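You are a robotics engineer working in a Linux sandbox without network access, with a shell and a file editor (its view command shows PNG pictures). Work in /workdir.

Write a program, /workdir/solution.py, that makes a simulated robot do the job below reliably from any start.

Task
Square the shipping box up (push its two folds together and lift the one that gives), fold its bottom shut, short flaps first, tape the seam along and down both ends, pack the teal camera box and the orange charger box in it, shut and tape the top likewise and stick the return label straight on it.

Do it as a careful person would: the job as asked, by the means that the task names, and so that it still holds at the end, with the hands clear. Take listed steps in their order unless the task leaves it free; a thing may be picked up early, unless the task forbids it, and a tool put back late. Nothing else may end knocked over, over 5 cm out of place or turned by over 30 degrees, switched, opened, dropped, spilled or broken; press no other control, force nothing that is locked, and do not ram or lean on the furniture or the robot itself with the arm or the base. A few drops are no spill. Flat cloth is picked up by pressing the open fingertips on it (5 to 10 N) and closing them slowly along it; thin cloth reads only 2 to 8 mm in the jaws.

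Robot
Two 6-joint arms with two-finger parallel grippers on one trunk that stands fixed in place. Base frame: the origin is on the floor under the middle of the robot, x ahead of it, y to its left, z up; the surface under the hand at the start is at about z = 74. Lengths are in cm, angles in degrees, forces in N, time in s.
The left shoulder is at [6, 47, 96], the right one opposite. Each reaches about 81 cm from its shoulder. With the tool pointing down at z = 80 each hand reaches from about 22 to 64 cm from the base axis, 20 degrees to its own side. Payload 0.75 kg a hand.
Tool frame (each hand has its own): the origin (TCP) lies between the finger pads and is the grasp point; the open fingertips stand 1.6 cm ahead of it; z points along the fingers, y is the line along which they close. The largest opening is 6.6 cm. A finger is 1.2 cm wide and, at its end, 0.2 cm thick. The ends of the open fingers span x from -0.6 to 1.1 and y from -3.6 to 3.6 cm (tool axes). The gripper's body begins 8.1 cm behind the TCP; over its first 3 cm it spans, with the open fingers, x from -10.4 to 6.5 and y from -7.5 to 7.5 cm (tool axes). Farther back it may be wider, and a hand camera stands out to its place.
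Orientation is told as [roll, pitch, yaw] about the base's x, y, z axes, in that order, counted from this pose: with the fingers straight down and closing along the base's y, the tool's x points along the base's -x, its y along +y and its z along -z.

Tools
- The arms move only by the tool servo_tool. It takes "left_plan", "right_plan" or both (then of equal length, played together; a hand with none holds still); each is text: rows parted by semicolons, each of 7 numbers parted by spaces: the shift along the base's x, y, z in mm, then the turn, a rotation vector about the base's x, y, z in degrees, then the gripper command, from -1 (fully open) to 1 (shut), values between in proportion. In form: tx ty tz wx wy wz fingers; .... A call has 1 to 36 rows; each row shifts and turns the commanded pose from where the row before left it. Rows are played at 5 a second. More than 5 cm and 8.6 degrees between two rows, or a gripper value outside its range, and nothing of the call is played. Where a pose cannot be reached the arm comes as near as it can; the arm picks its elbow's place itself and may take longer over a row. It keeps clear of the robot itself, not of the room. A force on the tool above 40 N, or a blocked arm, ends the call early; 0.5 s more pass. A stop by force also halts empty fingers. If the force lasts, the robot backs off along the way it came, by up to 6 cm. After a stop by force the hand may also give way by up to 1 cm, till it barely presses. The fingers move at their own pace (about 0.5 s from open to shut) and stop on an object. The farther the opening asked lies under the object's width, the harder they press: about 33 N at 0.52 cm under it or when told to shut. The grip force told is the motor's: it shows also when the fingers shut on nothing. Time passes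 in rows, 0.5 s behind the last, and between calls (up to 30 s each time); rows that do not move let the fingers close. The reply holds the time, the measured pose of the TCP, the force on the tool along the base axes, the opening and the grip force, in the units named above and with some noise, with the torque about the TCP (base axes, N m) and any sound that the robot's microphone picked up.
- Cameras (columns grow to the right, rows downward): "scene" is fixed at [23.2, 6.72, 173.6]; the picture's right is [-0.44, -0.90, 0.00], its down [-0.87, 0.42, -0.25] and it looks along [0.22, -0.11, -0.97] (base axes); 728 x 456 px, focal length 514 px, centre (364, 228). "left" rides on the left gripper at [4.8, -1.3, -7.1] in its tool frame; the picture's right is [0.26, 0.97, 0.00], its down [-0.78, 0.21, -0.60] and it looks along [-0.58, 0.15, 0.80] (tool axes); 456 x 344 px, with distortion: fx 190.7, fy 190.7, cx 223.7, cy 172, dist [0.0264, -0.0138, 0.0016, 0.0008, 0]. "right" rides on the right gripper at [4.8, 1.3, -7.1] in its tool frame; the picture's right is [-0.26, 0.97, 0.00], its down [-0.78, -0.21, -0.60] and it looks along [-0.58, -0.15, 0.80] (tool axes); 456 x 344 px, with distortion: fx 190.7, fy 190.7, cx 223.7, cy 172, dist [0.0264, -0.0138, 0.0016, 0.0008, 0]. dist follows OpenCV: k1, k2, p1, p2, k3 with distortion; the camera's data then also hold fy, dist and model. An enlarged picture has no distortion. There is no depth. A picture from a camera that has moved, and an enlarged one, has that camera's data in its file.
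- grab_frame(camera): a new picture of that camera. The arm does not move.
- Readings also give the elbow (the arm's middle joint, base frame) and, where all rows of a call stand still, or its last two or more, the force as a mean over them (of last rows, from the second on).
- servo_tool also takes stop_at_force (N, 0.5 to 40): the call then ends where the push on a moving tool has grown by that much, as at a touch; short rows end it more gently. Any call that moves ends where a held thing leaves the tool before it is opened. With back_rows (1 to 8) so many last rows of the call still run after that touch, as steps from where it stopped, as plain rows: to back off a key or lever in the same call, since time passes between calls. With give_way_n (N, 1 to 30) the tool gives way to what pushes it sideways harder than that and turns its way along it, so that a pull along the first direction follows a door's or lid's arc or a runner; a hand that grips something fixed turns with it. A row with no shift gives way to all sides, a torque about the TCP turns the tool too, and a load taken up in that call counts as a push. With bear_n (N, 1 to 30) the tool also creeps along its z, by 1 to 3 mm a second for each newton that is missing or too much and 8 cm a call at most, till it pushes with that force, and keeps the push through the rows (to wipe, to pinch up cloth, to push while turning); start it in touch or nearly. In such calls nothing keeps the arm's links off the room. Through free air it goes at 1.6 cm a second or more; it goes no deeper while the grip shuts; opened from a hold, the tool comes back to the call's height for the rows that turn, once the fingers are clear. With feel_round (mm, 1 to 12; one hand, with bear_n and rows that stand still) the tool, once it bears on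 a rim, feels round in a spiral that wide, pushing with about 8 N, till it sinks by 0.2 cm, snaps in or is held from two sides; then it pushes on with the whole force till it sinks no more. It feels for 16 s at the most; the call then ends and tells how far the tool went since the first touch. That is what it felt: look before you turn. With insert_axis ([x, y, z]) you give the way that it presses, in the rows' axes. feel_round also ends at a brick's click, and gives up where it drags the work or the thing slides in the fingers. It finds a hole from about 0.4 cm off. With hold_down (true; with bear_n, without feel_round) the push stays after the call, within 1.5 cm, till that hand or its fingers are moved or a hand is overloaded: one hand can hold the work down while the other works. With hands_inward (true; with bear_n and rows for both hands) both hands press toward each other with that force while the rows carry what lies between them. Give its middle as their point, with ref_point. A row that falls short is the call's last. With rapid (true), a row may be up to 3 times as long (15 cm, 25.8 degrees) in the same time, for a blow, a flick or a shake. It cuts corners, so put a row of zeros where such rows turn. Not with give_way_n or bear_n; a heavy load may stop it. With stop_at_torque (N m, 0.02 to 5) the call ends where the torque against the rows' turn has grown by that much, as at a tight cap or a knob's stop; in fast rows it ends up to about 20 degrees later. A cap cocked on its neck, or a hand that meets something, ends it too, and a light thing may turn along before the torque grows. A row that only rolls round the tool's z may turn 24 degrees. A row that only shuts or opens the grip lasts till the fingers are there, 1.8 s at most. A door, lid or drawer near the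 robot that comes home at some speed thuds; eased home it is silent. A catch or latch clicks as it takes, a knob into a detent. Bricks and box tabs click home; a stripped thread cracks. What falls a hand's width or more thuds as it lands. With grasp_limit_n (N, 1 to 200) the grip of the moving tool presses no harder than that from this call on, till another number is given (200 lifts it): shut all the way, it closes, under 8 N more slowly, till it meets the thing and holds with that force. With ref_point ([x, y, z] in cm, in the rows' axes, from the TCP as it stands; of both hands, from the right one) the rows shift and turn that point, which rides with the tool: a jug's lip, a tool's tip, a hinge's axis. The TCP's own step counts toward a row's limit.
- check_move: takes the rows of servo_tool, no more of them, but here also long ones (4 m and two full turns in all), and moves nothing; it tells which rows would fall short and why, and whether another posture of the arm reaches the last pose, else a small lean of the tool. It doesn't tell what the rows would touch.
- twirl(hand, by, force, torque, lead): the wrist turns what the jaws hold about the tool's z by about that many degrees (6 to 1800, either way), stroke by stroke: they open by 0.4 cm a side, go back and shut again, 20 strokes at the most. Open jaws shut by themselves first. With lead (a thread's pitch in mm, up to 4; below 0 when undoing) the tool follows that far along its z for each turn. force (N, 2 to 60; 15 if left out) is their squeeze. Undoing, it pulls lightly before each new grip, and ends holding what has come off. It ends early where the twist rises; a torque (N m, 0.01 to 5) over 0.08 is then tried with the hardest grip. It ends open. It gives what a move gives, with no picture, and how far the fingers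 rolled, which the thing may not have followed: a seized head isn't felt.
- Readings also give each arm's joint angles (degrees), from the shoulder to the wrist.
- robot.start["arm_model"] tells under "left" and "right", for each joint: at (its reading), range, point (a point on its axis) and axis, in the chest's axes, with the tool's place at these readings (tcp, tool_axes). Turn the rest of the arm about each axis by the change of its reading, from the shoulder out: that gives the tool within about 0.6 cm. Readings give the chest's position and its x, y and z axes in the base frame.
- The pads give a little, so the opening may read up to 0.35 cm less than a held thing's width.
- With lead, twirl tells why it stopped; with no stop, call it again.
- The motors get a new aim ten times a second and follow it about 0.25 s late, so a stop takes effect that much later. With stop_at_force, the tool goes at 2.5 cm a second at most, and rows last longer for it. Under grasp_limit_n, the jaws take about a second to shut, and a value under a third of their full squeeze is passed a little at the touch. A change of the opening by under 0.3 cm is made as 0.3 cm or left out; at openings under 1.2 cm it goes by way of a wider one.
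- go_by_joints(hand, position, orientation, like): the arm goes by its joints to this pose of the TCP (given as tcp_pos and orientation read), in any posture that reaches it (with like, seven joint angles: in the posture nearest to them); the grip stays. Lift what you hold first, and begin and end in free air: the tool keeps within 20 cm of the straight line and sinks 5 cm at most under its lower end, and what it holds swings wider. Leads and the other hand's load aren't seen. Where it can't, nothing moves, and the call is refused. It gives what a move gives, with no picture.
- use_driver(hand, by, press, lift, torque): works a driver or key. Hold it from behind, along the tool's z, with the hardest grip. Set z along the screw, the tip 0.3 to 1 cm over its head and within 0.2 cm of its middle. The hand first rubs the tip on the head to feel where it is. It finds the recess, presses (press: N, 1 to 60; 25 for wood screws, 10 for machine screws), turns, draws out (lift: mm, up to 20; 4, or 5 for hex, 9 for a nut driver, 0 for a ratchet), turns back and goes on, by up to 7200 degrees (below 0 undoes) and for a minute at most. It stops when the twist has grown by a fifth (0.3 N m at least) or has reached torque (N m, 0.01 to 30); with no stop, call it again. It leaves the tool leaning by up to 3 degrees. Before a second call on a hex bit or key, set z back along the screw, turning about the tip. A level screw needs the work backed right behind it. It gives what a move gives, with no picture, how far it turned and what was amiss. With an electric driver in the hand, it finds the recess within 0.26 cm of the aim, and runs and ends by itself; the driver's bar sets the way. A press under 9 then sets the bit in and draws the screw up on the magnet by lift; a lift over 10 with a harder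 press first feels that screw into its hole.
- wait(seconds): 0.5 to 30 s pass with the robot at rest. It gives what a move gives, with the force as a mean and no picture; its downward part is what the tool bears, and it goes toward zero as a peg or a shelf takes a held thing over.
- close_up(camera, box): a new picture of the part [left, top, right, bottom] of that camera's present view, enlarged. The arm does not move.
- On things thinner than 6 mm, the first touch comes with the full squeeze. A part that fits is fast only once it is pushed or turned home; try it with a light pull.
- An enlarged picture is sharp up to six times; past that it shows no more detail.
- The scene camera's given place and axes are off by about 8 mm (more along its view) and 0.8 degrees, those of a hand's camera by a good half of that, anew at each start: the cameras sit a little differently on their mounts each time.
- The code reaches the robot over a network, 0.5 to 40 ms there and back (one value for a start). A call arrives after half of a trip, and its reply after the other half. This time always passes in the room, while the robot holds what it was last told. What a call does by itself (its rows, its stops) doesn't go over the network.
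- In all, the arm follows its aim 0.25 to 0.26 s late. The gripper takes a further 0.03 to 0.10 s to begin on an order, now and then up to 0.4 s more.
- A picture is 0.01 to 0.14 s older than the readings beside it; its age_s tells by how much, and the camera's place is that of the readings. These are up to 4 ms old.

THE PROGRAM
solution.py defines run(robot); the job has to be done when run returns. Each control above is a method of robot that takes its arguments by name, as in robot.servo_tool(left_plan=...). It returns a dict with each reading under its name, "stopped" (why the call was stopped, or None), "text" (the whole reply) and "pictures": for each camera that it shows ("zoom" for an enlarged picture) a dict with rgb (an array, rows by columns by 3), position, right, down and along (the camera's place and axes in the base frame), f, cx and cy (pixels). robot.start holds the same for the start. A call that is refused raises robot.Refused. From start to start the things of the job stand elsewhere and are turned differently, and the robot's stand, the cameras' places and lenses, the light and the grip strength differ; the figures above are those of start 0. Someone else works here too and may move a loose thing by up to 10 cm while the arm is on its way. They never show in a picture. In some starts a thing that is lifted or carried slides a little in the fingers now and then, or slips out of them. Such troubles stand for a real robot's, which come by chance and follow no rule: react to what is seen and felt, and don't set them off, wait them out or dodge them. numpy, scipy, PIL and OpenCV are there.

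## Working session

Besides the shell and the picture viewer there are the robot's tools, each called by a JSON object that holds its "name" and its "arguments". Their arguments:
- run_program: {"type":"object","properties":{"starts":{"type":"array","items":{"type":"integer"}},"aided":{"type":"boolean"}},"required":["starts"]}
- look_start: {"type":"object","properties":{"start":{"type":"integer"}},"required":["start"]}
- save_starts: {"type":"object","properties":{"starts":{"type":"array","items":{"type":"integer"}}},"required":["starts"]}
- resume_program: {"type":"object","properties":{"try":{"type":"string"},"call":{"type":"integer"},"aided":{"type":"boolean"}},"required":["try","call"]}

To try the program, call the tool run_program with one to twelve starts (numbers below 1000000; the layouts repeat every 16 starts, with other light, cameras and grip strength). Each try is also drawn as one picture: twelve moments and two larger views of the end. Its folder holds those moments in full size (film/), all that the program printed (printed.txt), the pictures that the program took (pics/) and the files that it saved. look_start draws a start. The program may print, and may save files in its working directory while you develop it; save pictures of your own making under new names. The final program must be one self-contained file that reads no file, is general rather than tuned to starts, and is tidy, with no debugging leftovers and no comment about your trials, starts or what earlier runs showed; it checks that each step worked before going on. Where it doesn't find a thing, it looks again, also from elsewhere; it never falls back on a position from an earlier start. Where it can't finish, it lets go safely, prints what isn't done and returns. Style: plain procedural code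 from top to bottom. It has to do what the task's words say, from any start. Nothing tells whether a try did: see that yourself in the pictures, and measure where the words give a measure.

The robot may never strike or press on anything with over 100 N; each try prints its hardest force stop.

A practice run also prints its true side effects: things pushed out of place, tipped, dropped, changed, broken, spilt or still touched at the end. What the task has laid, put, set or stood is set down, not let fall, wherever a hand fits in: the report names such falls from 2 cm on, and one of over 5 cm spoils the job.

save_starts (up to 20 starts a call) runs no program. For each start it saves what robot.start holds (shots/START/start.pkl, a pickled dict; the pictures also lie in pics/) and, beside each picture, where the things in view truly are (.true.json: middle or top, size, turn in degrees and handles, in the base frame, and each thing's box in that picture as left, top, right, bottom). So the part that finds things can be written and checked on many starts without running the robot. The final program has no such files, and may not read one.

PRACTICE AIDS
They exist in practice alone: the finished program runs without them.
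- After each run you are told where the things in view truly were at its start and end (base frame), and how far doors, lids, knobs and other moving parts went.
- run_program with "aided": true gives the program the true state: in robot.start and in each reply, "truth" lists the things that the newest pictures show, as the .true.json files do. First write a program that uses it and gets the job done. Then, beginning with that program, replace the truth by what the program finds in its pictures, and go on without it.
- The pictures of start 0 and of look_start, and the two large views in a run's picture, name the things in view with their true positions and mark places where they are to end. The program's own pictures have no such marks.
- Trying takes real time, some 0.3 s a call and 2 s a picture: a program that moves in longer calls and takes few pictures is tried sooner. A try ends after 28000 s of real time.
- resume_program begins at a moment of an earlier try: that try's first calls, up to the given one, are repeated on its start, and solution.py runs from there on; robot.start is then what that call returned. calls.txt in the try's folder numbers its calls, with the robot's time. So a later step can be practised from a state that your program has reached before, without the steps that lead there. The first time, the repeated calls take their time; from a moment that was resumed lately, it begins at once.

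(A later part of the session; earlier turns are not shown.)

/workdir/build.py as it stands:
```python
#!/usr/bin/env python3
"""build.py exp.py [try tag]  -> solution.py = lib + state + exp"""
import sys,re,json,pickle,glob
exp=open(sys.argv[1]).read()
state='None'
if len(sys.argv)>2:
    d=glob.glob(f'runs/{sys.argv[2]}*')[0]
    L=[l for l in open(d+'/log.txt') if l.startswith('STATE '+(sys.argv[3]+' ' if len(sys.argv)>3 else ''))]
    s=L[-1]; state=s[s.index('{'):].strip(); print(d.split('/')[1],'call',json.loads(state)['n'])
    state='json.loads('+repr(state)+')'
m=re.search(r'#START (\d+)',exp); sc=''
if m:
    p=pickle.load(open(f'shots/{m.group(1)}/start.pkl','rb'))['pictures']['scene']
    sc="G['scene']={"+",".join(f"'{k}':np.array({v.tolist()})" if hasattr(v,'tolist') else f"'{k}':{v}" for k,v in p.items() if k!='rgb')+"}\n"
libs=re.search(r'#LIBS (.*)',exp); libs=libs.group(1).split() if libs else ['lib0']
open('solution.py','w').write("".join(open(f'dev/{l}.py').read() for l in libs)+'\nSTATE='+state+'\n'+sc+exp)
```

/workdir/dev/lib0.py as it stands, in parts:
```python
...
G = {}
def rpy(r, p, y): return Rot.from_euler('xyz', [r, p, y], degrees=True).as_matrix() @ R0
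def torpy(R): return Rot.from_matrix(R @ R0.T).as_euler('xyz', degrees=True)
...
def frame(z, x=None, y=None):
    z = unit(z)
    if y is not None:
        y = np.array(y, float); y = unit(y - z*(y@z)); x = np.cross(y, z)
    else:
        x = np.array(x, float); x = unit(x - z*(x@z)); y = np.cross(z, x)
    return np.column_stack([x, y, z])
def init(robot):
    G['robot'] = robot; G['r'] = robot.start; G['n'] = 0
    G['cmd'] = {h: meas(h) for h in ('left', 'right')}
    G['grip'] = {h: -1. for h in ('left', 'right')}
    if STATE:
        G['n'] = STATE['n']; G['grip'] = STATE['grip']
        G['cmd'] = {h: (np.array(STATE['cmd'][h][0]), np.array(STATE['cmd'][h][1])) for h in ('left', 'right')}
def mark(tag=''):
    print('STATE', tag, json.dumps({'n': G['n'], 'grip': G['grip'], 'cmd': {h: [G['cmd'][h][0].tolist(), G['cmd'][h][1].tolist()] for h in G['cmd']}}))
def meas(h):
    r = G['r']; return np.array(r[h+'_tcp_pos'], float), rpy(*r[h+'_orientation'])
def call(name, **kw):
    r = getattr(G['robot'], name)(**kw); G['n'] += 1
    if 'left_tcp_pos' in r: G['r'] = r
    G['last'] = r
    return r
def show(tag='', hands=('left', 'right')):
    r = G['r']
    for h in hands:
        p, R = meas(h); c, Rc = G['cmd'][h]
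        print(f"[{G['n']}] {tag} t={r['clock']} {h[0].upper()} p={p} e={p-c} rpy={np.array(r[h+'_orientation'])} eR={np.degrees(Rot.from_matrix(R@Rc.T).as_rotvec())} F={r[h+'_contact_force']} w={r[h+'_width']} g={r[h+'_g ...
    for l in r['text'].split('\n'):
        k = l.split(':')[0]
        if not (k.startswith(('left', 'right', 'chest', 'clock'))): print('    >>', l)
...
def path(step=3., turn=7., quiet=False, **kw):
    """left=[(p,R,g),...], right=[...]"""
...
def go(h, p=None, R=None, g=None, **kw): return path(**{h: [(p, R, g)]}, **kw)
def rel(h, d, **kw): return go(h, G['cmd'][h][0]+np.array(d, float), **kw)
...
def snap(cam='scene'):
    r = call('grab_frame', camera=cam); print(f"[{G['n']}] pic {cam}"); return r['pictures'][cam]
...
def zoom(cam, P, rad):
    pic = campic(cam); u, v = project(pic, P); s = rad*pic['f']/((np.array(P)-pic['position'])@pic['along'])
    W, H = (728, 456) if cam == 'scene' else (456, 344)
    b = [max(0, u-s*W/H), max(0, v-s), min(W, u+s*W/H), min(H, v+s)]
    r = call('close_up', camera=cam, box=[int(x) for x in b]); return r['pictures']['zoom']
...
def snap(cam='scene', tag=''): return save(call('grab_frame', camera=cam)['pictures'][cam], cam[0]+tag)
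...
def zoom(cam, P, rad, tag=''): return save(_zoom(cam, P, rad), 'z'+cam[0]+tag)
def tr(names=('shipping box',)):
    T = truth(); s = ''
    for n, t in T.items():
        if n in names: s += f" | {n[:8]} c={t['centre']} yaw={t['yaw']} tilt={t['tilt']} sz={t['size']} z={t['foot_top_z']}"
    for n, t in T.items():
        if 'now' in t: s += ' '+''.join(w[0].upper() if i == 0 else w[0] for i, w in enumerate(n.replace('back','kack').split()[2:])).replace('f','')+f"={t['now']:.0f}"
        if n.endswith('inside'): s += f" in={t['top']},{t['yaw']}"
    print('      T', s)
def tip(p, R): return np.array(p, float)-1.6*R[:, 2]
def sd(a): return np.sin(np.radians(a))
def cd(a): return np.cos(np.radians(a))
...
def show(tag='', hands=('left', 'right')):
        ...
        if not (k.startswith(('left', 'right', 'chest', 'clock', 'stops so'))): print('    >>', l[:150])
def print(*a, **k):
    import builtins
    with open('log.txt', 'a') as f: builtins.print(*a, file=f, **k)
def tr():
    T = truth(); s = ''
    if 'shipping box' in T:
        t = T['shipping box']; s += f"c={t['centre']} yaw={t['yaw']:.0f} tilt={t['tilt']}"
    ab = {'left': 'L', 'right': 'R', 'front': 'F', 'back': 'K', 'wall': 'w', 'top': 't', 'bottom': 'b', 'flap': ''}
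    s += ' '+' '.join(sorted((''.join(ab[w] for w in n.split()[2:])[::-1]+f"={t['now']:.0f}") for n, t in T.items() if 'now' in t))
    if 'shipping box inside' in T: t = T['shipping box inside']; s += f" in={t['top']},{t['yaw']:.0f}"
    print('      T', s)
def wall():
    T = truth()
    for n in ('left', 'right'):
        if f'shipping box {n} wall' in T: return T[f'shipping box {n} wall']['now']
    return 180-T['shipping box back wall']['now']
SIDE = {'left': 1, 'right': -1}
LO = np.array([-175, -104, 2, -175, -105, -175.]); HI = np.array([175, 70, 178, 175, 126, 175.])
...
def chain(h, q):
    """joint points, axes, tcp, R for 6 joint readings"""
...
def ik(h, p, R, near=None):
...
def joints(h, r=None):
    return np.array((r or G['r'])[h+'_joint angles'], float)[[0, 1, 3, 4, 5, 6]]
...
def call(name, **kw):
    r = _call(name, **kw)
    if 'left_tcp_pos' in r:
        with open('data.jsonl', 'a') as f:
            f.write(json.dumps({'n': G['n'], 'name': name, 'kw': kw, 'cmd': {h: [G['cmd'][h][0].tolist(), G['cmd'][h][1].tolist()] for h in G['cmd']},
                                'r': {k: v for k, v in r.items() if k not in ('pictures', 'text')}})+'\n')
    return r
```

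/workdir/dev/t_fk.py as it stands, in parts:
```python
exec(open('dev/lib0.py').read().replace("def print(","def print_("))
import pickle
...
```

```bash
cd /workdir; cat > dev/e5.py <<'EOF'
#START 10
def run(robot):
    init(robot)
    c=np.array([36.6,-3.7,74]); yaw=-82
    u=-np.array([cd(yaw),sd(yaw),0]); v=np.cross(u,Z)
    L=c+u*11; Rr=c-u*27
    go('right',[30,-35,100])
    R=frame(v*sd(25)-Z*cd(25),x=-v)
    go('left',tip(L-v*11+Z*8,R),R,-1); go('left',tip(L-v*11+Z*2,R),R,-1); snap('left'); zoom('left',L-v*5,2.5); zoom('left',L-v*13,3)
    rel('left',Z*10)
    R=frame(-u*sd(10)-Z*cd(10),x=u)
    go('left',tip(L-v*5+u*3+Z*8,R),R,-1); go('left',tip(L-v*5+u*3+Z*1.5,R),R,-1); snap('left'); zoom('left',L-v*5,2.5)
    rel('left',Z*15); go('left',[30,30,100],rpy(0,0,0))
    R=frame(v*sd(15)-Z*cd(15),x=-v)
    go('right',tip(Rr-v*11+Z*8,R),R,-1); go('right',tip(Rr-v*11+Z*2.5,R),R,-1); zoom('right',Rr-v*5+Z,2.5); zoom('right',Rr-v*13+Z,3)
    M=c-u*6
    go('right',tip(M-v*15+Z*2.5,R),R,-1); zoom('right',M-v*13+Z*.5,3); zoom('right',M-v*6+Z*.5,3)
    mark()
EOF
python3 build.py dev/e5.py
```

```text
(no output)
```

{"name": "run_program", "arguments": {"starts": [10], "aided": true}}

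```text
start 10: the program ran to its end; ended at 22 s after 20 calls; force stops 0; side effects: none; picture: runs/010_start10/film.png
truly, at the start (base frame, cm): shipping box middle [36.6, -3.7, 74.2], turned -82.0 degrees; teal camera box middle [41.8, 31.0, 76.1], turned -112.0 degrees; shipping box inside top [32.2, -4.3, 82.3], turned -82.0 degrees; orange charger box middle [32.7, 27.7, 75.7], turned -89.0 degrees; return label middle [57.7, 27.4, 81.5], turned -110.0 degrees; shipping box left wall middle [36.2, -0.7, 74.8], turned to 2.0 degrees (shut 90.0, open 0.0); shipping box left bottom flap middle [27.5, -1.9, 74.8], turned to 0.0 degrees (shut 90.0, open 0.0); shipping box front bottom flap middle [27.5, -4.9, 74.2], turned to 0.0 degrees (shut 90.0, open 0.0); shipping box back wall middle [38.8, -19.5, 75.1], turned to 178.0 degrees (shut 90.0, open 0.0); shipping box back bottom flap middle [29.7, -20.8, 75.1], turned to 0.0 degrees (shut 90.0, open 0.0); shipping box left top flap middle [44.8, 0.5, 74.8], turned to 0.0 degrees (shut 90.0, open 0.0); shipping box front top flap middle [45.6, -2.5, 74.2], turned to 0.0 degrees (shut 90.0, open 0.0); shipping box back top flap middle [47.8, -18.3, 75.1], turned to 0.0 degrees (shut 90.0, open 0.0); label feeder middle [60.2, 26.5, 77.7], turned -110.0 degrees; shipping box leaflet middle [70.0, -5.6, 87.3], turned -94.0 degrees; red tape gun middle [43.5, -44.0, 76.9], turned 10.0 degrees
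truly, at the end (base frame, cm): shipping box middle [36.6, -3.7, 74.2], turned -82.0 degrees; teal camera box middle [41.8, 31.0, 76.1], turned -112.0 degrees; shipping box inside top [32.2, -4.3, 82.3], turned -82.0 degrees; orange charger box middle [32.7, 27.7, 75.7], turned -89.0 degrees; return label middle [57.7, 27.4, 81.5], turned -110.0 degrees; shipping box front bottom flap middle [27.5, -4.9, 74.2], turned to 0.0 degrees (shut 90.0, open 0.0); shipping box back bottom flap middle [29.7, -20.8, 75.1], turned to 0.0 degrees (shut 90.0, open 0.0); shipping box left bottom flap middle [27.5, -1.9, 74.8], turned to 0.0 degrees (shut 90.0, open 0.0); shipping box back wall middle [38.8, -19.5, 75.1], turned to 178.0 degrees (shut 90.0, open 0.0); shipping box left wall middle [36.2, -0.7, 74.8], turned to 2.0 degrees (shut 90.0, open 0.0); shipping box front top flap middle [45.6, -2.5, 74.2], turned to 0.0 degrees (shut 90.0, open 0.0); shipping box back top flap middle [47.8, -18.3, 75.1], turned to 0.0 degrees (shut 90.0, open 0.0); shipping box left top flap middle [44.8, 0.5, 74.8], turned to 0.0 degrees (shut 90.0, open 0.0); red tape gun middle [43.5, -44.0, 76.9], turned 10.0 degrees; label feeder middle [60.2, 26.5, 77.7], turned -110.0 degrees
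truly, parts that move: shipping box left wall turns from 90 (shut) to 0 (open) degrees: 2 at the start, 2 to 2 on the way, 2 at the end; shipping box left bottom flap turns from 90 (shut) to 0 (open) degrees: 0 at the start, 0 to 0 on the way, 0 at the end; shipping box front bottom flap turns from 90 (shut) to 0 (open) degrees: 0 at the start, 0 to 0 on the way, 0 at the end; shipping box back wall turns from 90 (shut) to 0 (open) degrees: 178 at the start, 178 to 178 on the way, 178 at the end; shipping box back bottom flap turns from 90 (shut) to 0 (open) degrees: 0 at the start, 0 to 0 on the way, 0 at the end; shipping box left top flap turns from 90 (shut) to 0 (open) degrees: 0 at the start, 0 to 0 on the way, 0 at the end; shipping box front top flap turns from 90 (shut) to 0 (open) degrees: 0 at the start, 0 to 0 on the way, 0 at the end; shipping box back top flap turns from 90 (shut) to 0 (open) degrees: 0 at the start, 0 to 0 on the way, 0 at the end
```

```bash
cd /workdir; ./m 010 3 1; ./l 010 | grep -i stop
```

```text
(no output)
```

View /workdir/pics/m.png

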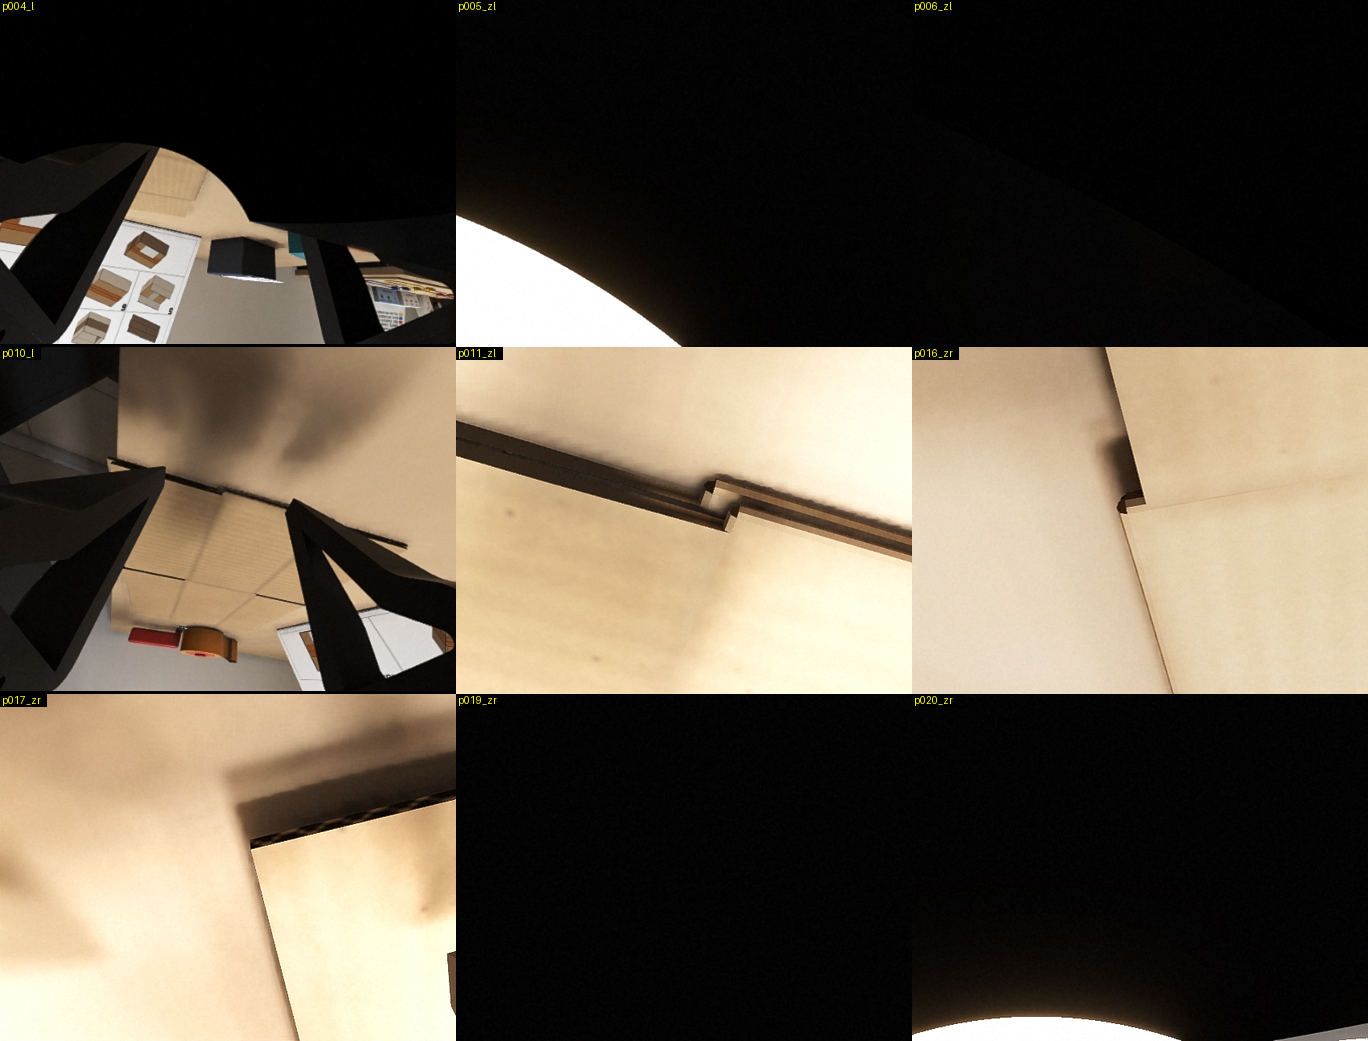

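```bash
cd /workdir; cat > dev/e3.py <<'EOF'
#START 10
def run(robot):
    init(robot)
    c=np.array([36.6,-3.7,74]); yaw=-82
    for tl,trr in ((15,15),(0,0),(30,15)):
        print('tilts',tl,trr)
        u=-np.array([cd(yaw),sd(yaw),0]); v=np.cross(u,Z)
        RL=frame(-u*sd(tl)-Z*cd(tl),x=-v); RR=frame(u*sd(trr)-Z*cd(trr),x=-v)
        L=c+u*11.2; Rr=c-u*27.2
        path(left=[(tip(L+u*1+Z*5,RL),RL,1)],right=[(tip(Rr-u*1.5+Z*5,RR),RR,1)],quiet=True)
        path(left=[(tip(L+u*0.8+Z*-.8,RL),RL,1)],right=[(tip(Rr-u*1.5-Z*1,RR),RR,1)],step=1,quiet=True)
        path(left=[(meas('left')[0]+Z*.2,)],right=[(meas('right')[0]+Z*.1,)],step=1,quiet=True)
        r=rel('right',u*4,step=.6); show('',['left']); tr()
        for k in range(2):
            r=path(left=[(None,)]*15,right=[(None,)]*15,hands_inward=True,bear_n=30); tr()
            if r['stopped'] or wall()>5: break
        for k in range(2):
            if wall()>5 or r['stopped']: break
            r=rel('right',Z*1.2+u*.5,step=.3); tr()
        if wall()>5: break
        mark()
        break
    zoom('scene',c-u*8+Z*5,22)
    mark()
EOF
python3 build.py dev/e3.py
```

```text
(no output)
```

{"name": "run_program", "arguments": {"starts": [10], "aided": true}}

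```text
start 10: the program ran to its end; ended at 9 s after 6 calls; force stops 1, the hardest at 40 N; side effects: parcel back is still touched; parcel left is still touched; picture: runs/011_start10/film.png
truly, at the start (base frame, cm): shipping box middle [36.6, -3.7, 74.2], turned -82.0 degrees; teal camera box middle [41.8, 31.0, 76.1], turned -112.0 degrees; shipping box inside top [32.2, -4.3, 82.3], turned -82.0 degrees; orange charger box middle [32.7, 27.7, 75.7], turned -89.0 degrees; return label middle [57.7, 27.4, 81.5], turned -110.0 degrees; shipping box left wall middle [36.2, -0.7, 74.8], turned to 2.0 degrees (shut 90.0, open 0.0); shipping box left bottom flap middle [27.5, -1.9, 74.8], turned to 0.0 degrees (shut 90.0, open 0.0); shipping box front bottom flap middle [27.5, -4.9, 74.2], turned to 0.0 degrees (shut 90.0, open 0.0); shipping box back wall middle [38.8, -19.5, 75.1], turned to 178.0 degrees (shut 90.0, open 0.0); shipping box back bottom flap middle [29.7, -20.8, 75.1], turned to 0.0 degrees (shut 90.0, open 0.0); shipping box left top flap middle [44.8, 0.5, 74.8], turned to 0.0 degrees (shut 90.0, open 0.0); shipping box front top flap middle [45.6, -2.5, 74.2], turned to 0.0 degrees (shut 90.0, open 0.0); shipping box back top flap middle [47.8, -18.3, 75.1], turned to 0.0 degrees (shut 90.0, open 0.0); label feeder middle [60.2, 26.5, 77.7], turned -110.0 degrees; shipping box leaflet middle [70.0, -5.6, 87.3], turned -94.0 degrees; red tape gun middle [43.5, -44.0, 76.9], turned 10.0 degrees
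truly, at the end (base frame, cm): shipping box middle [37.3, -2.6, 74.2], turned -82.0 degrees; teal camera box middle [41.8, 31.0, 76.1], turned -112.0 degrees; shipping box inside top [32.9, -3.2, 82.4], turned -82.0 degrees; orange charger box middle [32.7, 27.7, 75.7], turned -89.0 degrees; return label middle [57.7, 27.4, 81.5], turned -110.0 degrees; shipping box left wall middle [36.9, 0.4, 74.9], turned to 2.0 degrees (shut 90.0, open 0.0); shipping box right wall middle [40.0, -21.4, 74.4], turned to 2.0 degrees (shut 90.0, open 0.0); shipping box right bottom flap middle [31.4, -22.6, 74.4], turned to -0.0 degrees (shut 90.0, open 0.0); shipping box back wall middle [39.6, -18.4, 75.1], turned to 178.0 degrees (shut 90.0, open 0.0); shipping box left bottom flap middle [28.2, -0.8, 74.8], turned to 0.0 degrees (shut 90.0, open 0.0); shipping box left top flap middle [45.5, 1.7, 74.9], turned to 0.0 degrees (shut 90.0, open 0.0); shipping box back bottom flap middle [30.6, -19.7, 75.1], turned to 0.0 degrees (shut 90.0, open 0.0); red tape gun middle [43.5, -44.0, 76.9], turned 10.0 degrees; shipping box front bottom flap middle [28.3, -3.9, 74.2], turned to 0.1 degrees (shut 90.0, open 0.0); shipping box front top flap middle [46.3, -1.3, 74.2], turned to 0.0 degrees (shut 90.0, open 0.0); shipping box back top flap middle [48.6, -17.1, 75.1], turned to 0.0 degrees (shut 90.0, open 0.0)
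truly, parts that move: shipping box left wall turns from 90 (shut) to 0 (open) degrees: 2 at the start, 2 to 2 on the way, 2 at the end; shipping box left bottom flap turns from 90 (shut) to 0 (open) degrees: 0 at the start, 0 to 0 on the way, 0 at the end; shipping box front bottom flap turns from 90 (shut) to 0 (open) degrees: 0 at the start, 0 to 0.1 on the way, 0.1 at the end; shipping box back wall turns from 90 (shut) to 0 (open) degrees: 178 at the start, 178 to 178 on the way, 178 at the end; shipping box back bottom flap turns from 90 (shut) to 0 (open) degrees: 0 at the start, 0 to 0 on the way, 0 at the end; shipping box left top flap turns from 90 (shut) to 0 (open) degrees: 0 at the start, 0 to 0 on the way, 0 at the end; shipping box front top flap turns from 90 (shut) to 0 (open) degrees: 0 at the start, 0 to 0 on the way, 0 at the end; shipping box back top flap turns from 90 (shut) to 0 (open) degrees: 0 at the start, 0 to 0 on the way, 0 at the end
```

```bash
cd /workdir; ./l 011 160| sed 's/ [bt][FKLR]=-\?0//g;s/in=.*//'
```

```text
tilts 15 15
[4] R p=39.7 -30.1 76.0 e=-0.2 -1.5 0.2 eR=1 1 -2 F=-3 -8 1 w=0.0
[4] L p=34.6 9.1 75.2 e=-0.1 0.0 -0.2 eR=0 -1 -0 F=4 -4 4 w=0.0
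      T c=[36.6, -2.6, 74.2] yaw=-82 tilt=0 wK=178 wL=2 
[5]STOP L p=35.4 9.0 75.2 e=0.7 0.0 -0.2 eR=2 0 -0 F=1 -1 3 w=0.0
[5]STOP R p=40.5 -30.1 75.9 e=0.6 -1.5 0.1 eR=-1 0 -2 F=5 1 -0 w=0.0
    >> stopped in row 6 (left hand): the force on the tool passed its limit at 40 N (the readings are from after the stop); the commanded pose is now the mea
      T c=[37.3, -2.6, 74.2] yaw=-82 tilt=0 wK=178 wL=2 
STATE   5
STATE   6
```

```bash
cd /workdir; cat > dev/e6.py <<'EOF'
#START 11
def run(robot):
    init(robot)
    yaw=-97; u=-np.array([cd(yaw),sd(yaw),0]); v=np.cross(u,Z); c=np.array([41.9,-8.3,74])+v*4.5
    RL=frame(-u*sd(30)-Z*cd(30),x=-v); RR=frame(-Z,x=-v)
    L=c+u*2; E=c-u*19.5-v*13.1
    path(left=[(tip(L+Z*8,RL),RL,1)],right=[(tip(E-v*2+Z*8,RR),RR,-1)],quiet=True)
    path(left=[(tip(L+Z*0,RL),RL,1)],right=[(tip(E-v*2-Z*.5,RR),RR,-1)],step=1)
    go('right',meas('right')[0]+Z*.2)
    rel('right',v*2.2,step=.5); tr()
    p0=G['cmd']['right'][0]
    for a in (10,20,35,50,65,80):
        go('right',p0+v*8*(1-cd(a))+Z*(8*sd(a)+.5),step=.5); tr()
    zoom('scene',c-u*8+Z*5,22)
    rel('right',-v*7+Z*2,step=1); tr()
    for k in range(3): call('wait',seconds=3); tr()
    zoom('scene',c-u*8+Z*5,22)
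    mark()
EOF
python3 build.py dev/e6.py
```

```text
(no output)
```

{"name": "run_program", "arguments": {"starts": [11], "aided": true}}

```text
start 11: the program ran to its end; ended at 29 s after 16 calls; force stops 0; side effects: parcel left is still touched; picture: runs/012_start11/film.png
truly, at the start (base frame, cm): teal camera box middle [47.7, 18.7, 76.1], turned -63.0 degrees; shipping box inside top [41.9, -8.3, 82.3], turned -97.0 degrees; orange charger box middle [32.6, 12.3, 75.7], turned 81.0 degrees; return label middle [58.9, 12.5, 81.5], turned -90.0 degrees; shipping box left bottom flap middle [38.1, -4.8, 74.8], turned to 0.0 degrees (shut 90.0, open 0.0); shipping box front bottom flap middle [37.3, -7.7, 74.2], turned to 0.0 degrees (shut 90.0, open 0.0); shipping box back bottom flap middle [35.3, -23.6, 75.1], turned to 0.0 degrees (shut 90.0, open 0.0); shipping box left wall middle [46.8, -5.9, 74.8], turned to 2.0 degrees (shut 90.0, open 0.0); shipping box back wall middle [44.3, -24.7, 75.1], turned to 178.0 degrees (shut 90.0, open 0.0); shipping box left top flap middle [55.4, -7.0, 74.8], turned to 0.0 degrees (shut 90.0, open 0.0); shipping box front top flap middle [55.4, -10.0, 74.2], turned to 0.0 degrees (shut 90.0, open 0.0); shipping box back top flap middle [53.4, -25.9, 75.1], turned to 0.0 degrees (shut 90.0, open 0.0); label feeder middle [61.5, 12.5, 77.7], turned -90.0 degrees
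truly, at the end (base frame, cm): teal camera box middle [47.7, 18.7, 76.1], turned -63.0 degrees; shipping box inside top [42.0, -8.3, 82.3], turned -97.0 degrees; orange charger box middle [32.6, 12.3, 75.7], turned 81.0 degrees; return label middle [58.9, 12.5, 81.5], turned -90.0 degrees; shipping box left wall middle [46.8, -5.9, 74.8], turned to 2.0 degrees (shut 90.0, open 0.0); shipping box left bottom flap middle [38.1, -4.8, 74.8], turned to 0.0 degrees (shut 90.0, open 0.0); shipping box left top flap middle [55.4, -7.0, 74.8], turned to 0.0 degrees (shut 90.0, open 0.0); shipping box front bottom flap middle [37.3, -7.7, 74.2], turned to 0.0 degrees (shut 90.0, open 0.0); shipping box front top flap middle [55.4, -10.0, 74.2], turned to 0.0 degrees (shut 90.0, open 0.0); shipping box back bottom flap middle [35.3, -23.6, 75.1], turned to 0.0 degrees (shut 90.0, open 0.0); shipping box back wall middle [44.3, -24.7, 75.1], turned to 178.0 degrees (shut 90.0, open 0.0); shipping box back top flap middle [53.4, -25.9, 75.1], turned to 0.0 degrees (shut 90.0, open 0.0); label feeder middle [61.5, 12.5, 77.7], turned -90.0 degrees; shipping box leaflet middle [78.5, -20.5, 87.3], turned -90.0 degrees; red tape gun middle [49.5, -55.5, 76.9], turned 10.0 degrees
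truly, parts that move: shipping box left bottom flap turns from 90 (shut) to 0 (open) degrees: 0 at the start, 0 to 0 on the way, 0 at the end; shipping box front bottom flap turns from 90 (shut) to 0 (open) degrees: 0 at the start, 0 to 0 on the way, 0 at the end; shipping box back bottom flap turns from 90 (shut) to 0 (open) degrees: 0 at the start, 0 to 0 on the way, 0 at the end; shipping box left wall turns from 90 (shut) to 0 (open) degrees: 2 at the start, 2 to 2 on the way, 2 at the end; shipping box back wall turns from 90 (shut) to 0 (open) degrees: 178 at the start, 178 to 178 on the way, 178 at the end; shipping box left top flap turns from 90 (shut) to 0 (open) degrees: 0 at the start, 0 to 0 on the way, 0 at the end; shipping box front top flap turns from 90 (shut) to 0 (open) degrees: 0 at the start, 0 to 0 on the way, 0 at the end; shipping box back top flap turns from 90 (shut) to 0 (open) degrees: 0 at the start, 0 to 0 on the way, 0 at the end
```

```bash
cd /workdir; ./l 012 160| sed 's/ [bt][FKLR]=-\?0//g;s/in=.*//'; ./m 012 2 .8
```

```text
[2] L p=46.4 -5.7 77.0 e=-0.3 0.3 1.6 eR=-0 0 0 F=4 -4 3 w=0.0
[2] R p=29.0 -26.3 76.9 e=0.0 0.1 1.8 eR=1 -0 0 F=1 2 4 w=6.59
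[3] R p=28.7 -26.6 78.2 e=-0.3 -0.3 1.0 eR=-0 0 0 F=2 2 -6 w=6.59
[4] R p=30.8 -26.8 78.7 e=-0.4 -0.2 1.6 eR=0 -0 0 F=-7 -5 2 w=6.59
      T  wK=178 wL=2 
[5] R p=30.6 -27.1 79.9 e=-0.7 -0.5 0.9 eR=-0 1 0 F=-1 -0 -7 w=6.59
      T  wK=178 wL=2 
[6] R p=31.1 -27.1 81.2 e=-0.6 -0.4 0.8 eR=-0 1 0 F=-1 0 -8 w=6.59
      T  wK=178 wL=2 
[7] R p=32.0 -27.1 83.0 e=-0.7 -0.3 0.7 eR=-0 1 0 F=-1 -1 -9 w=6.59
      T  wK=178 wL=2 
[8] R p=33.5 -27.2 84.5 e=-0.6 -0.3 0.7 eR=-0 1 0 F=-2 -0 -6 w=6.59
      T  wK=178 wL=2 
[9] R p=35.2 -27.2 85.9 e=-0.6 -0.1 1.0 eR=0 0 0 F=-5 -4 -2 w=6.59
      T  wK=178 wL=2 
[10] R p=37.4 -27.4 86.9 e=-0.4 -0.1 1.4 eR=0 0 0 F=-8 -5 -1 w=6.59
      T  wK=178 wL=2 
[12] R p=30.8 -26.5 88.7 e=-0.0 0.0 1.2 eR=0 0 0 F=8 7 -4 w=6.59
      T  wK=178 wL=2 
      T  wK=178 wL=2 
      T  wK=178 wL=2 
      T  wK=178 wL=2 
STATE   16
```

View /workdir/pics/m.png

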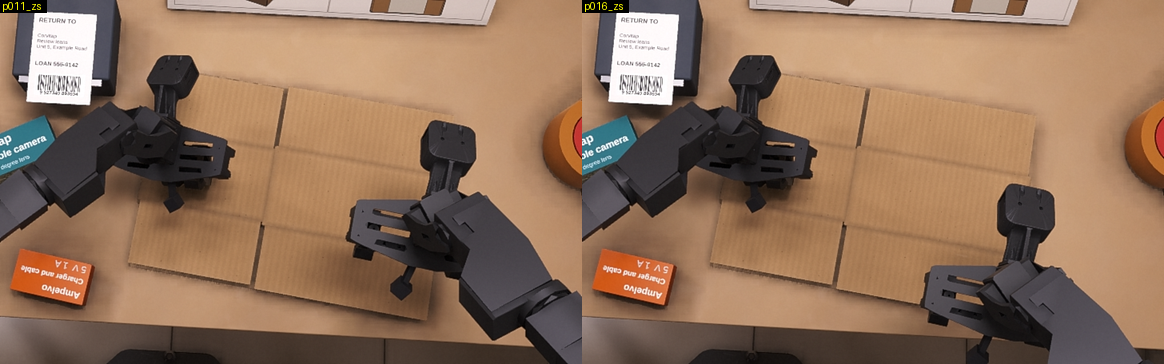

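```bash
cd /workdir; cat >> dev/lib0.py <<'EOF'
def jump(h, p, R, like=None):
    kw = {} if like is None else {'like': list(np.insert(like, 2, 0))}
    G['cmd'][h] = (np.array(p, float), R)
    return call('go_by_joints', hand=h, position=[float(x) for x in p], orientation=[float(x) for x in torpy(R)], **kw)
def sync():
    for h in SIDE: jump(h, meas(h)[0]+[0, SIDE[h]*2, 1], rpy(0, 0, 0), joints(h))
EOF
cat > dev/e4.py <<'EOF'
def run(robot):
    init(robot); rng=np.random.default_rng(int(abs(robot.start['left_tcp_pos'][0])*100)); sync(); show()
    for i in range(12):
        T={}
        for h,s in SIDE.items():
            while True:
                p=np.array([rng.uniform(26,44),s*rng.uniform(10,40),rng.uniform(92,108)])
                R=rpy(-s*rng.uniform(-10,70),rng.uniform(-30,20),rng.uniform(-40,40))
                q=ik(h,p,R)
                if q is not None and (q>LO+8).all() and (q<HI-8).all() and q[4]>15 and abs(q[3])<110: break
            T[h]=[(p,R,1)]
        path(**T,quiet=True,step=4,turn=8)
        for k in range(3):
            path(**{h:[(G['cmd'][h][0]+rng.normal(0,[1.5,1,.5][k],3),)] for h in SIDE},step=.8,quiet=True)
    mark()
EOF
python3 build.py dev/e4.py
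```

```text
(no output)
```

{"name": "run_program", "arguments": {"starts": [11,2], "aided": true}}

```text
start 11: the program ran to its end; ended at 69 s after 50 calls; force stops 0; side effects: none; picture: runs/013_start11/film.png
truly, at the start (base frame, cm): teal camera box middle [47.7, 18.7, 76.1], turned -63.0 degrees; shipping box inside top [41.9, -8.3, 82.3], turned -97.0 degrees; orange charger box middle [32.6, 12.3, 75.7], turned 81.0 degrees; return label middle [58.9, 12.5, 81.5], turned -90.0 degrees; shipping box left bottom flap middle [38.1, -4.8, 74.8], turned to 0.0 degrees (shut 90.0, open 0.0); shipping box front bottom flap middle [37.3, -7.7, 74.2], turned to 0.0 degrees (shut 90.0, open 0.0); shipping box back bottom flap middle [35.3, -23.6, 75.1], turned to 0.0 degrees (shut 90.0, open 0.0); shipping box left wall middle [46.8, -5.9, 74.8], turned to 2.0 degrees (shut 90.0, open 0.0); shipping box back wall middle [44.3, -24.7, 75.1], turned to 178.0 degrees (shut 90.0, open 0.0); shipping box left top flap middle [55.4, -7.0, 74.8], turned to 0.0 degrees (shut 90.0, open 0.0); shipping box front top flap middle [55.4, -10.0, 74.2], turned to 0.0 degrees (shut 90.0, open 0.0); shipping box back top flap middle [53.4, -25.9, 75.1], turned to 0.0 degrees (shut 90.0, open 0.0); label feeder middle [61.5, 12.5, 77.7], turned -90.0 degrees
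truly, at the end (base frame, cm): teal camera box middle [47.7, 18.7, 76.1], turned -63.0 degrees; shipping box inside top [41.9, -8.3, 82.3], turned -97.0 degrees; orange charger box middle [32.6, 12.3, 75.7], turned 81.0 degrees; return label middle [58.9, 12.5, 81.5], turned -90.0 degrees; shipping box back bottom flap middle [35.3, -23.6, 75.1], turned to 0.0 degrees (shut 90.0, open 0.0); shipping box back wall middle [44.3, -24.7, 75.1], turned to 178.0 degrees (shut 90.0, open 0.0); shipping box front bottom flap middle [37.3, -7.7, 74.2], turned to 0.0 degrees (shut 90.0, open 0.0); shipping box left bottom flap middle [38.1, -4.8, 74.8], turned to 0.0 degrees (shut 90.0, open 0.0); shipping box left wall middle [46.8, -5.9, 74.8], turned to 2.0 degrees (shut 90.0, open 0.0); label feeder middle [61.5, 12.5, 77.7], turned -90.0 degrees; shipping box back top flap middle [53.4, -25.9, 75.1], turned to 0.0 degrees (shut 90.0, open 0.0); shipping box front top flap middle [55.4, -10.0, 74.2], turned to 0.0 degrees (shut 90.0, open 0.0); shipping box left top flap middle [55.4, -7.0, 74.8], turned to 0.0 degrees (shut 90.0, open 0.0)
truly, parts that move: shipping box left bottom flap turns from 90 (shut) to 0 (open) degrees: 0 at the start, 0 to 0 on the way, 0 at the end; shipping box front bottom flap turns from 90 (shut) to 0 (open) degrees: 0 at the start, 0 to 0 on the way, 0 at the end; shipping box back bottom flap turns from 90 (shut) to 0 (open) degrees: 0 at the start, 0 to 0 on the way, 0 at the end; shipping box left wall turns from 90 (shut) to 0 (open) degrees: 2 at the start, 2 to 2 on the way, 2 at the end; shipping box back wall turns from 90 (shut) to 0 (open) degrees: 178 at the start, 178 to 178 on the way, 178 at the end; shipping box left top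 flap turns from 90 (shut) to 0 (open) degrees: 0 at the start, 0 to 0 on the way, 0 at the end; shipping box front top flap turns from 90 (shut) to 0 (open) degrees: 0 at the start, 0 to 0 on the way, 0 at the end; shipping box back top flap turns from 90 (shut) to 0 (open) degrees: 0 at the start, 0 to 0 on the way, 0 at the end

start 2: the program ran to its end; ended at 66 s after 50 calls; force stops 0; side effects: none; picture: runs/013_start2/film.png
truly, at the start (base frame, cm): shipping box middle [46.9, -13.6, 74.2], turned -74.0 degrees; teal camera box middle [41.2, 13.5, 76.1], turned 98.0 degrees; shipping box inside top [42.6, -14.8, 82.3], turned -74.0 degrees; orange charger box middle [32.4, 10.2, 75.7], turned 99.0 degrees; return label middle [51.9, 14.9, 81.5], turned -114.0 degrees; shipping box front bottom flap middle [38.1, -16.1, 74.2], turned to 0.0 degrees (shut 90.0, open 0.0); shipping box left bottom flap middle [37.7, -13.1, 74.8], turned to 0.0 degrees (shut 90.0, open 0.0); shipping box back bottom flap middle [42.5, -31.5, 75.1], turned to 0.0 degrees (shut 90.0, open 0.0); shipping box left wall middle [46.1, -10.7, 74.8], turned to 2.0 degrees (shut 90.0, open 0.0); shipping box back wall middle [51.3, -28.9, 75.1], turned to 178.0 degrees (shut 90.0, open 0.0); shipping box left top flap middle [54.5, -8.2, 74.8], turned to 0.0 degrees (shut 90.0, open 0.0); shipping box front top flap middle [55.7, -11.0, 74.2], turned to 0.0 degrees (shut 90.0, open 0.0); shipping box back top flap middle [60.1, -26.4, 75.1], turned to 0.0 degrees (shut 90.0, open 0.0); label feeder middle [54.2, 13.9, 77.7], turned -114.0 degrees
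truly, at the end (base frame, cm): shipping box middle [46.9, -13.6, 74.2], turned -74.0 degrees; teal camera box middle [41.2, 13.5, 76.1], turned 98.0 degrees; shipping box inside top [42.6, -14.8, 82.3], turned -74.0 degrees; orange charger box middle [32.4, 10.2, 75.7], turned 99.0 degrees; return label middle [51.9, 14.9, 81.5], turned -114.0 degrees; shipping box left bottom flap middle [37.7, -13.1, 74.8], turned to 0.0 degrees (shut 90.0, open 0.0); shipping box front bottom flap middle [38.1, -16.1, 74.2], turned to 0.0 degrees (shut 90.0, open 0.0); shipping box left wall middle [46.1, -10.7, 74.8], turned to 2.0 degrees (shut 90.0, open 0.0); label feeder middle [54.2, 13.9, 77.7], turned -114.0 degrees; shipping box left top flap middle [54.5, -8.2, 74.8], turned to 0.0 degrees (shut 90.0, open 0.0); shipping box back bottom flap middle [42.5, -31.5, 75.1], turned to 0.0 degrees (shut 90.0, open 0.0); shipping box front top flap middle [55.7, -11.0, 74.2], turned to 0.0 degrees (shut 90.0, open 0.0); shipping box back wall middle [51.3, -28.9, 75.1], turned to 178.0 degrees (shut 90.0, open 0.0); shipping box back top flap middle [60.1, -26.4, 75.1], turned to 0.0 degrees (shut 90.0, open 0.0)
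truly, parts that move: shipping box front bottom flap turns from 90 (shut) to 0 (open) degrees: 0 at the start, 0 to 0 on the way, 0 at the end; shipping box left bottom flap turns from 90 (shut) to 0 (open) degrees: 0 at the start, 0 to 0 on the way, 0 at the end; shipping box back bottom flap turns from 90 (shut) to 0 (open) degrees: 0 at the start, 0 to 0 on the way, 0 at the end; shipping box left wall turns from 90 (shut) to 0 (open) degrees: 2 at the start, 2 to 2 on the way, 2 at the end; shipping box back wall turns from 90 (shut) to 0 (open) degrees: 178 at the start, 178 to 178 on the way, 178 at the end; shipping box left top flap turns from 90 (shut) to 0 (open) degrees: 0 at the start, 0 to 0 on the way, 0 at the end; shipping box front top flap turns from 90 (shut) to 0 (open) degrees: 0 at the start, 0 to 0 on the way, 0 at the end; shipping box back top flap turns from 90 (shut) to 0 (open) degrees: 0 at the start, 0 to 0 on the way, 0 at the end
```

```bash
cd /workdir; cat > dev/t_fit.py <<'EOF'
exec(open('dev/lib0.py').read().replace("def print(","def print_("))
import glob,sys
for run in sys.argv[1:]:
  D=[json.loads(l) for l in open(glob.glob(f'runs/{run}*/data.jsonl')[0])]
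  for h in SIDE:
    E=[];DQ=[];Q=[];F=[];RE=[]; prev=None
    for d in D[1:]:
        r=d['r']; qm=joints(h,r)
        if r['stopped']: print(r['stopped']); break
        qc=ik(h,d['cmd'][h][0],np.array(d['cmd'][h][1]),qm)
        qm=ik(h,r[h+'_tcp_pos'],rpy(*r[h+'_orientation']),qm)
        P,A,p,R=chain(h,qm)
        if prev is not None: E.append(qm-qc); DQ.append(qm-prev); Q.append(qm); RE.append([np.cross(A[j],p-P[j])@-Z/50 for j in range(6)])
        prev=qm
    E,DQ,Q,RE=map(np.array,(E,DQ,Q,RE))
    for j in range(6):
        mv=(np.abs(DQ[:,j])>.25)&(np.arange(len(E))%4>0)
        A=np.c_[np.sign(DQ[mv,j]),np.ones(mv.sum()),RE[mv,j]-RE[mv,j].mean()]
        c=np.linalg.lstsq(A,E[mv,j],rcond=1e-3)[0]
        print(run,h,j,'band,bias,grav',c,RE[mv,j].mean().round(2),'res',np.std(E[mv,j]-A@c).round(2),mv.sum())
EOF
ls runs | tail -2; python3 dev/t_fit.py 013 014; ./l 013 | head -5
```

```text
013_start11
013_start2
013 left 0 band,bias,grav [-0.24  0.14  0.  ] 0.0 res 0.13 24
013 left 1 band,bias,grav [-0.58  0.79  0.51] 0.69 res 0.11 22
013 left 2 band,bias,grav [-0.49  0.29  0.01] 0.51 res 0.21 34
013 left 3 band,bias,grav [-0.29 -0.13  1.04] -0.15 res 0.23 21
013 left 4 band,bias,grav [-0.23 -0.15  0.37] -0.09 res 0.13 33
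013 left 5 band,bias,grav [-0.29  0.19 -0.  ] 0.0 res 0.25 28
013 right 0 band,bias,grav [-0.22  0.06  0.  ] 0.0 res 0.1 24
013 right 1 band,bias,grav [-0.44  0.62  0.38] 0.72 res 0.16 28
013 right 2 band,bias,grav [-0.52  0.4  -0.64] 0.61 res 0.24 32
013 right 3 band,bias,grav [-0.13 -0.17  1.85] -0.07 res 0.2 17
013 right 4 band,bias,grav [-0.29  0.05  1.52] 0.0 res 0.18 26
013 right 5 band,bias,grav [-0.18  0.14  0.  ] 0.0 res 0.17 31
[2] L p=26.5 13.4 107.7 e=0.1 -0.3 -1.1 eR=1 1 -0 F=4 -7 2 w=6.59
[2] R p=33.6 -12.6 102.4 e=0.0 0.2 -1.4 eR=-2 1 0 F=9 12 4 w=6.59
STATE   50Traceback (most recent call last):
  File "/workdir/dev/t_fit.py", line 4, in <module>
    D=[json.loads(l) for l in open(glob.glob(f'runs/{run}*/data.jsonl')[0])]
                                   ~~~~~~~~~~~~~~~~~~~~~~~~~~~~~~~~~~~~^^^
IndexError: list index out of range
```

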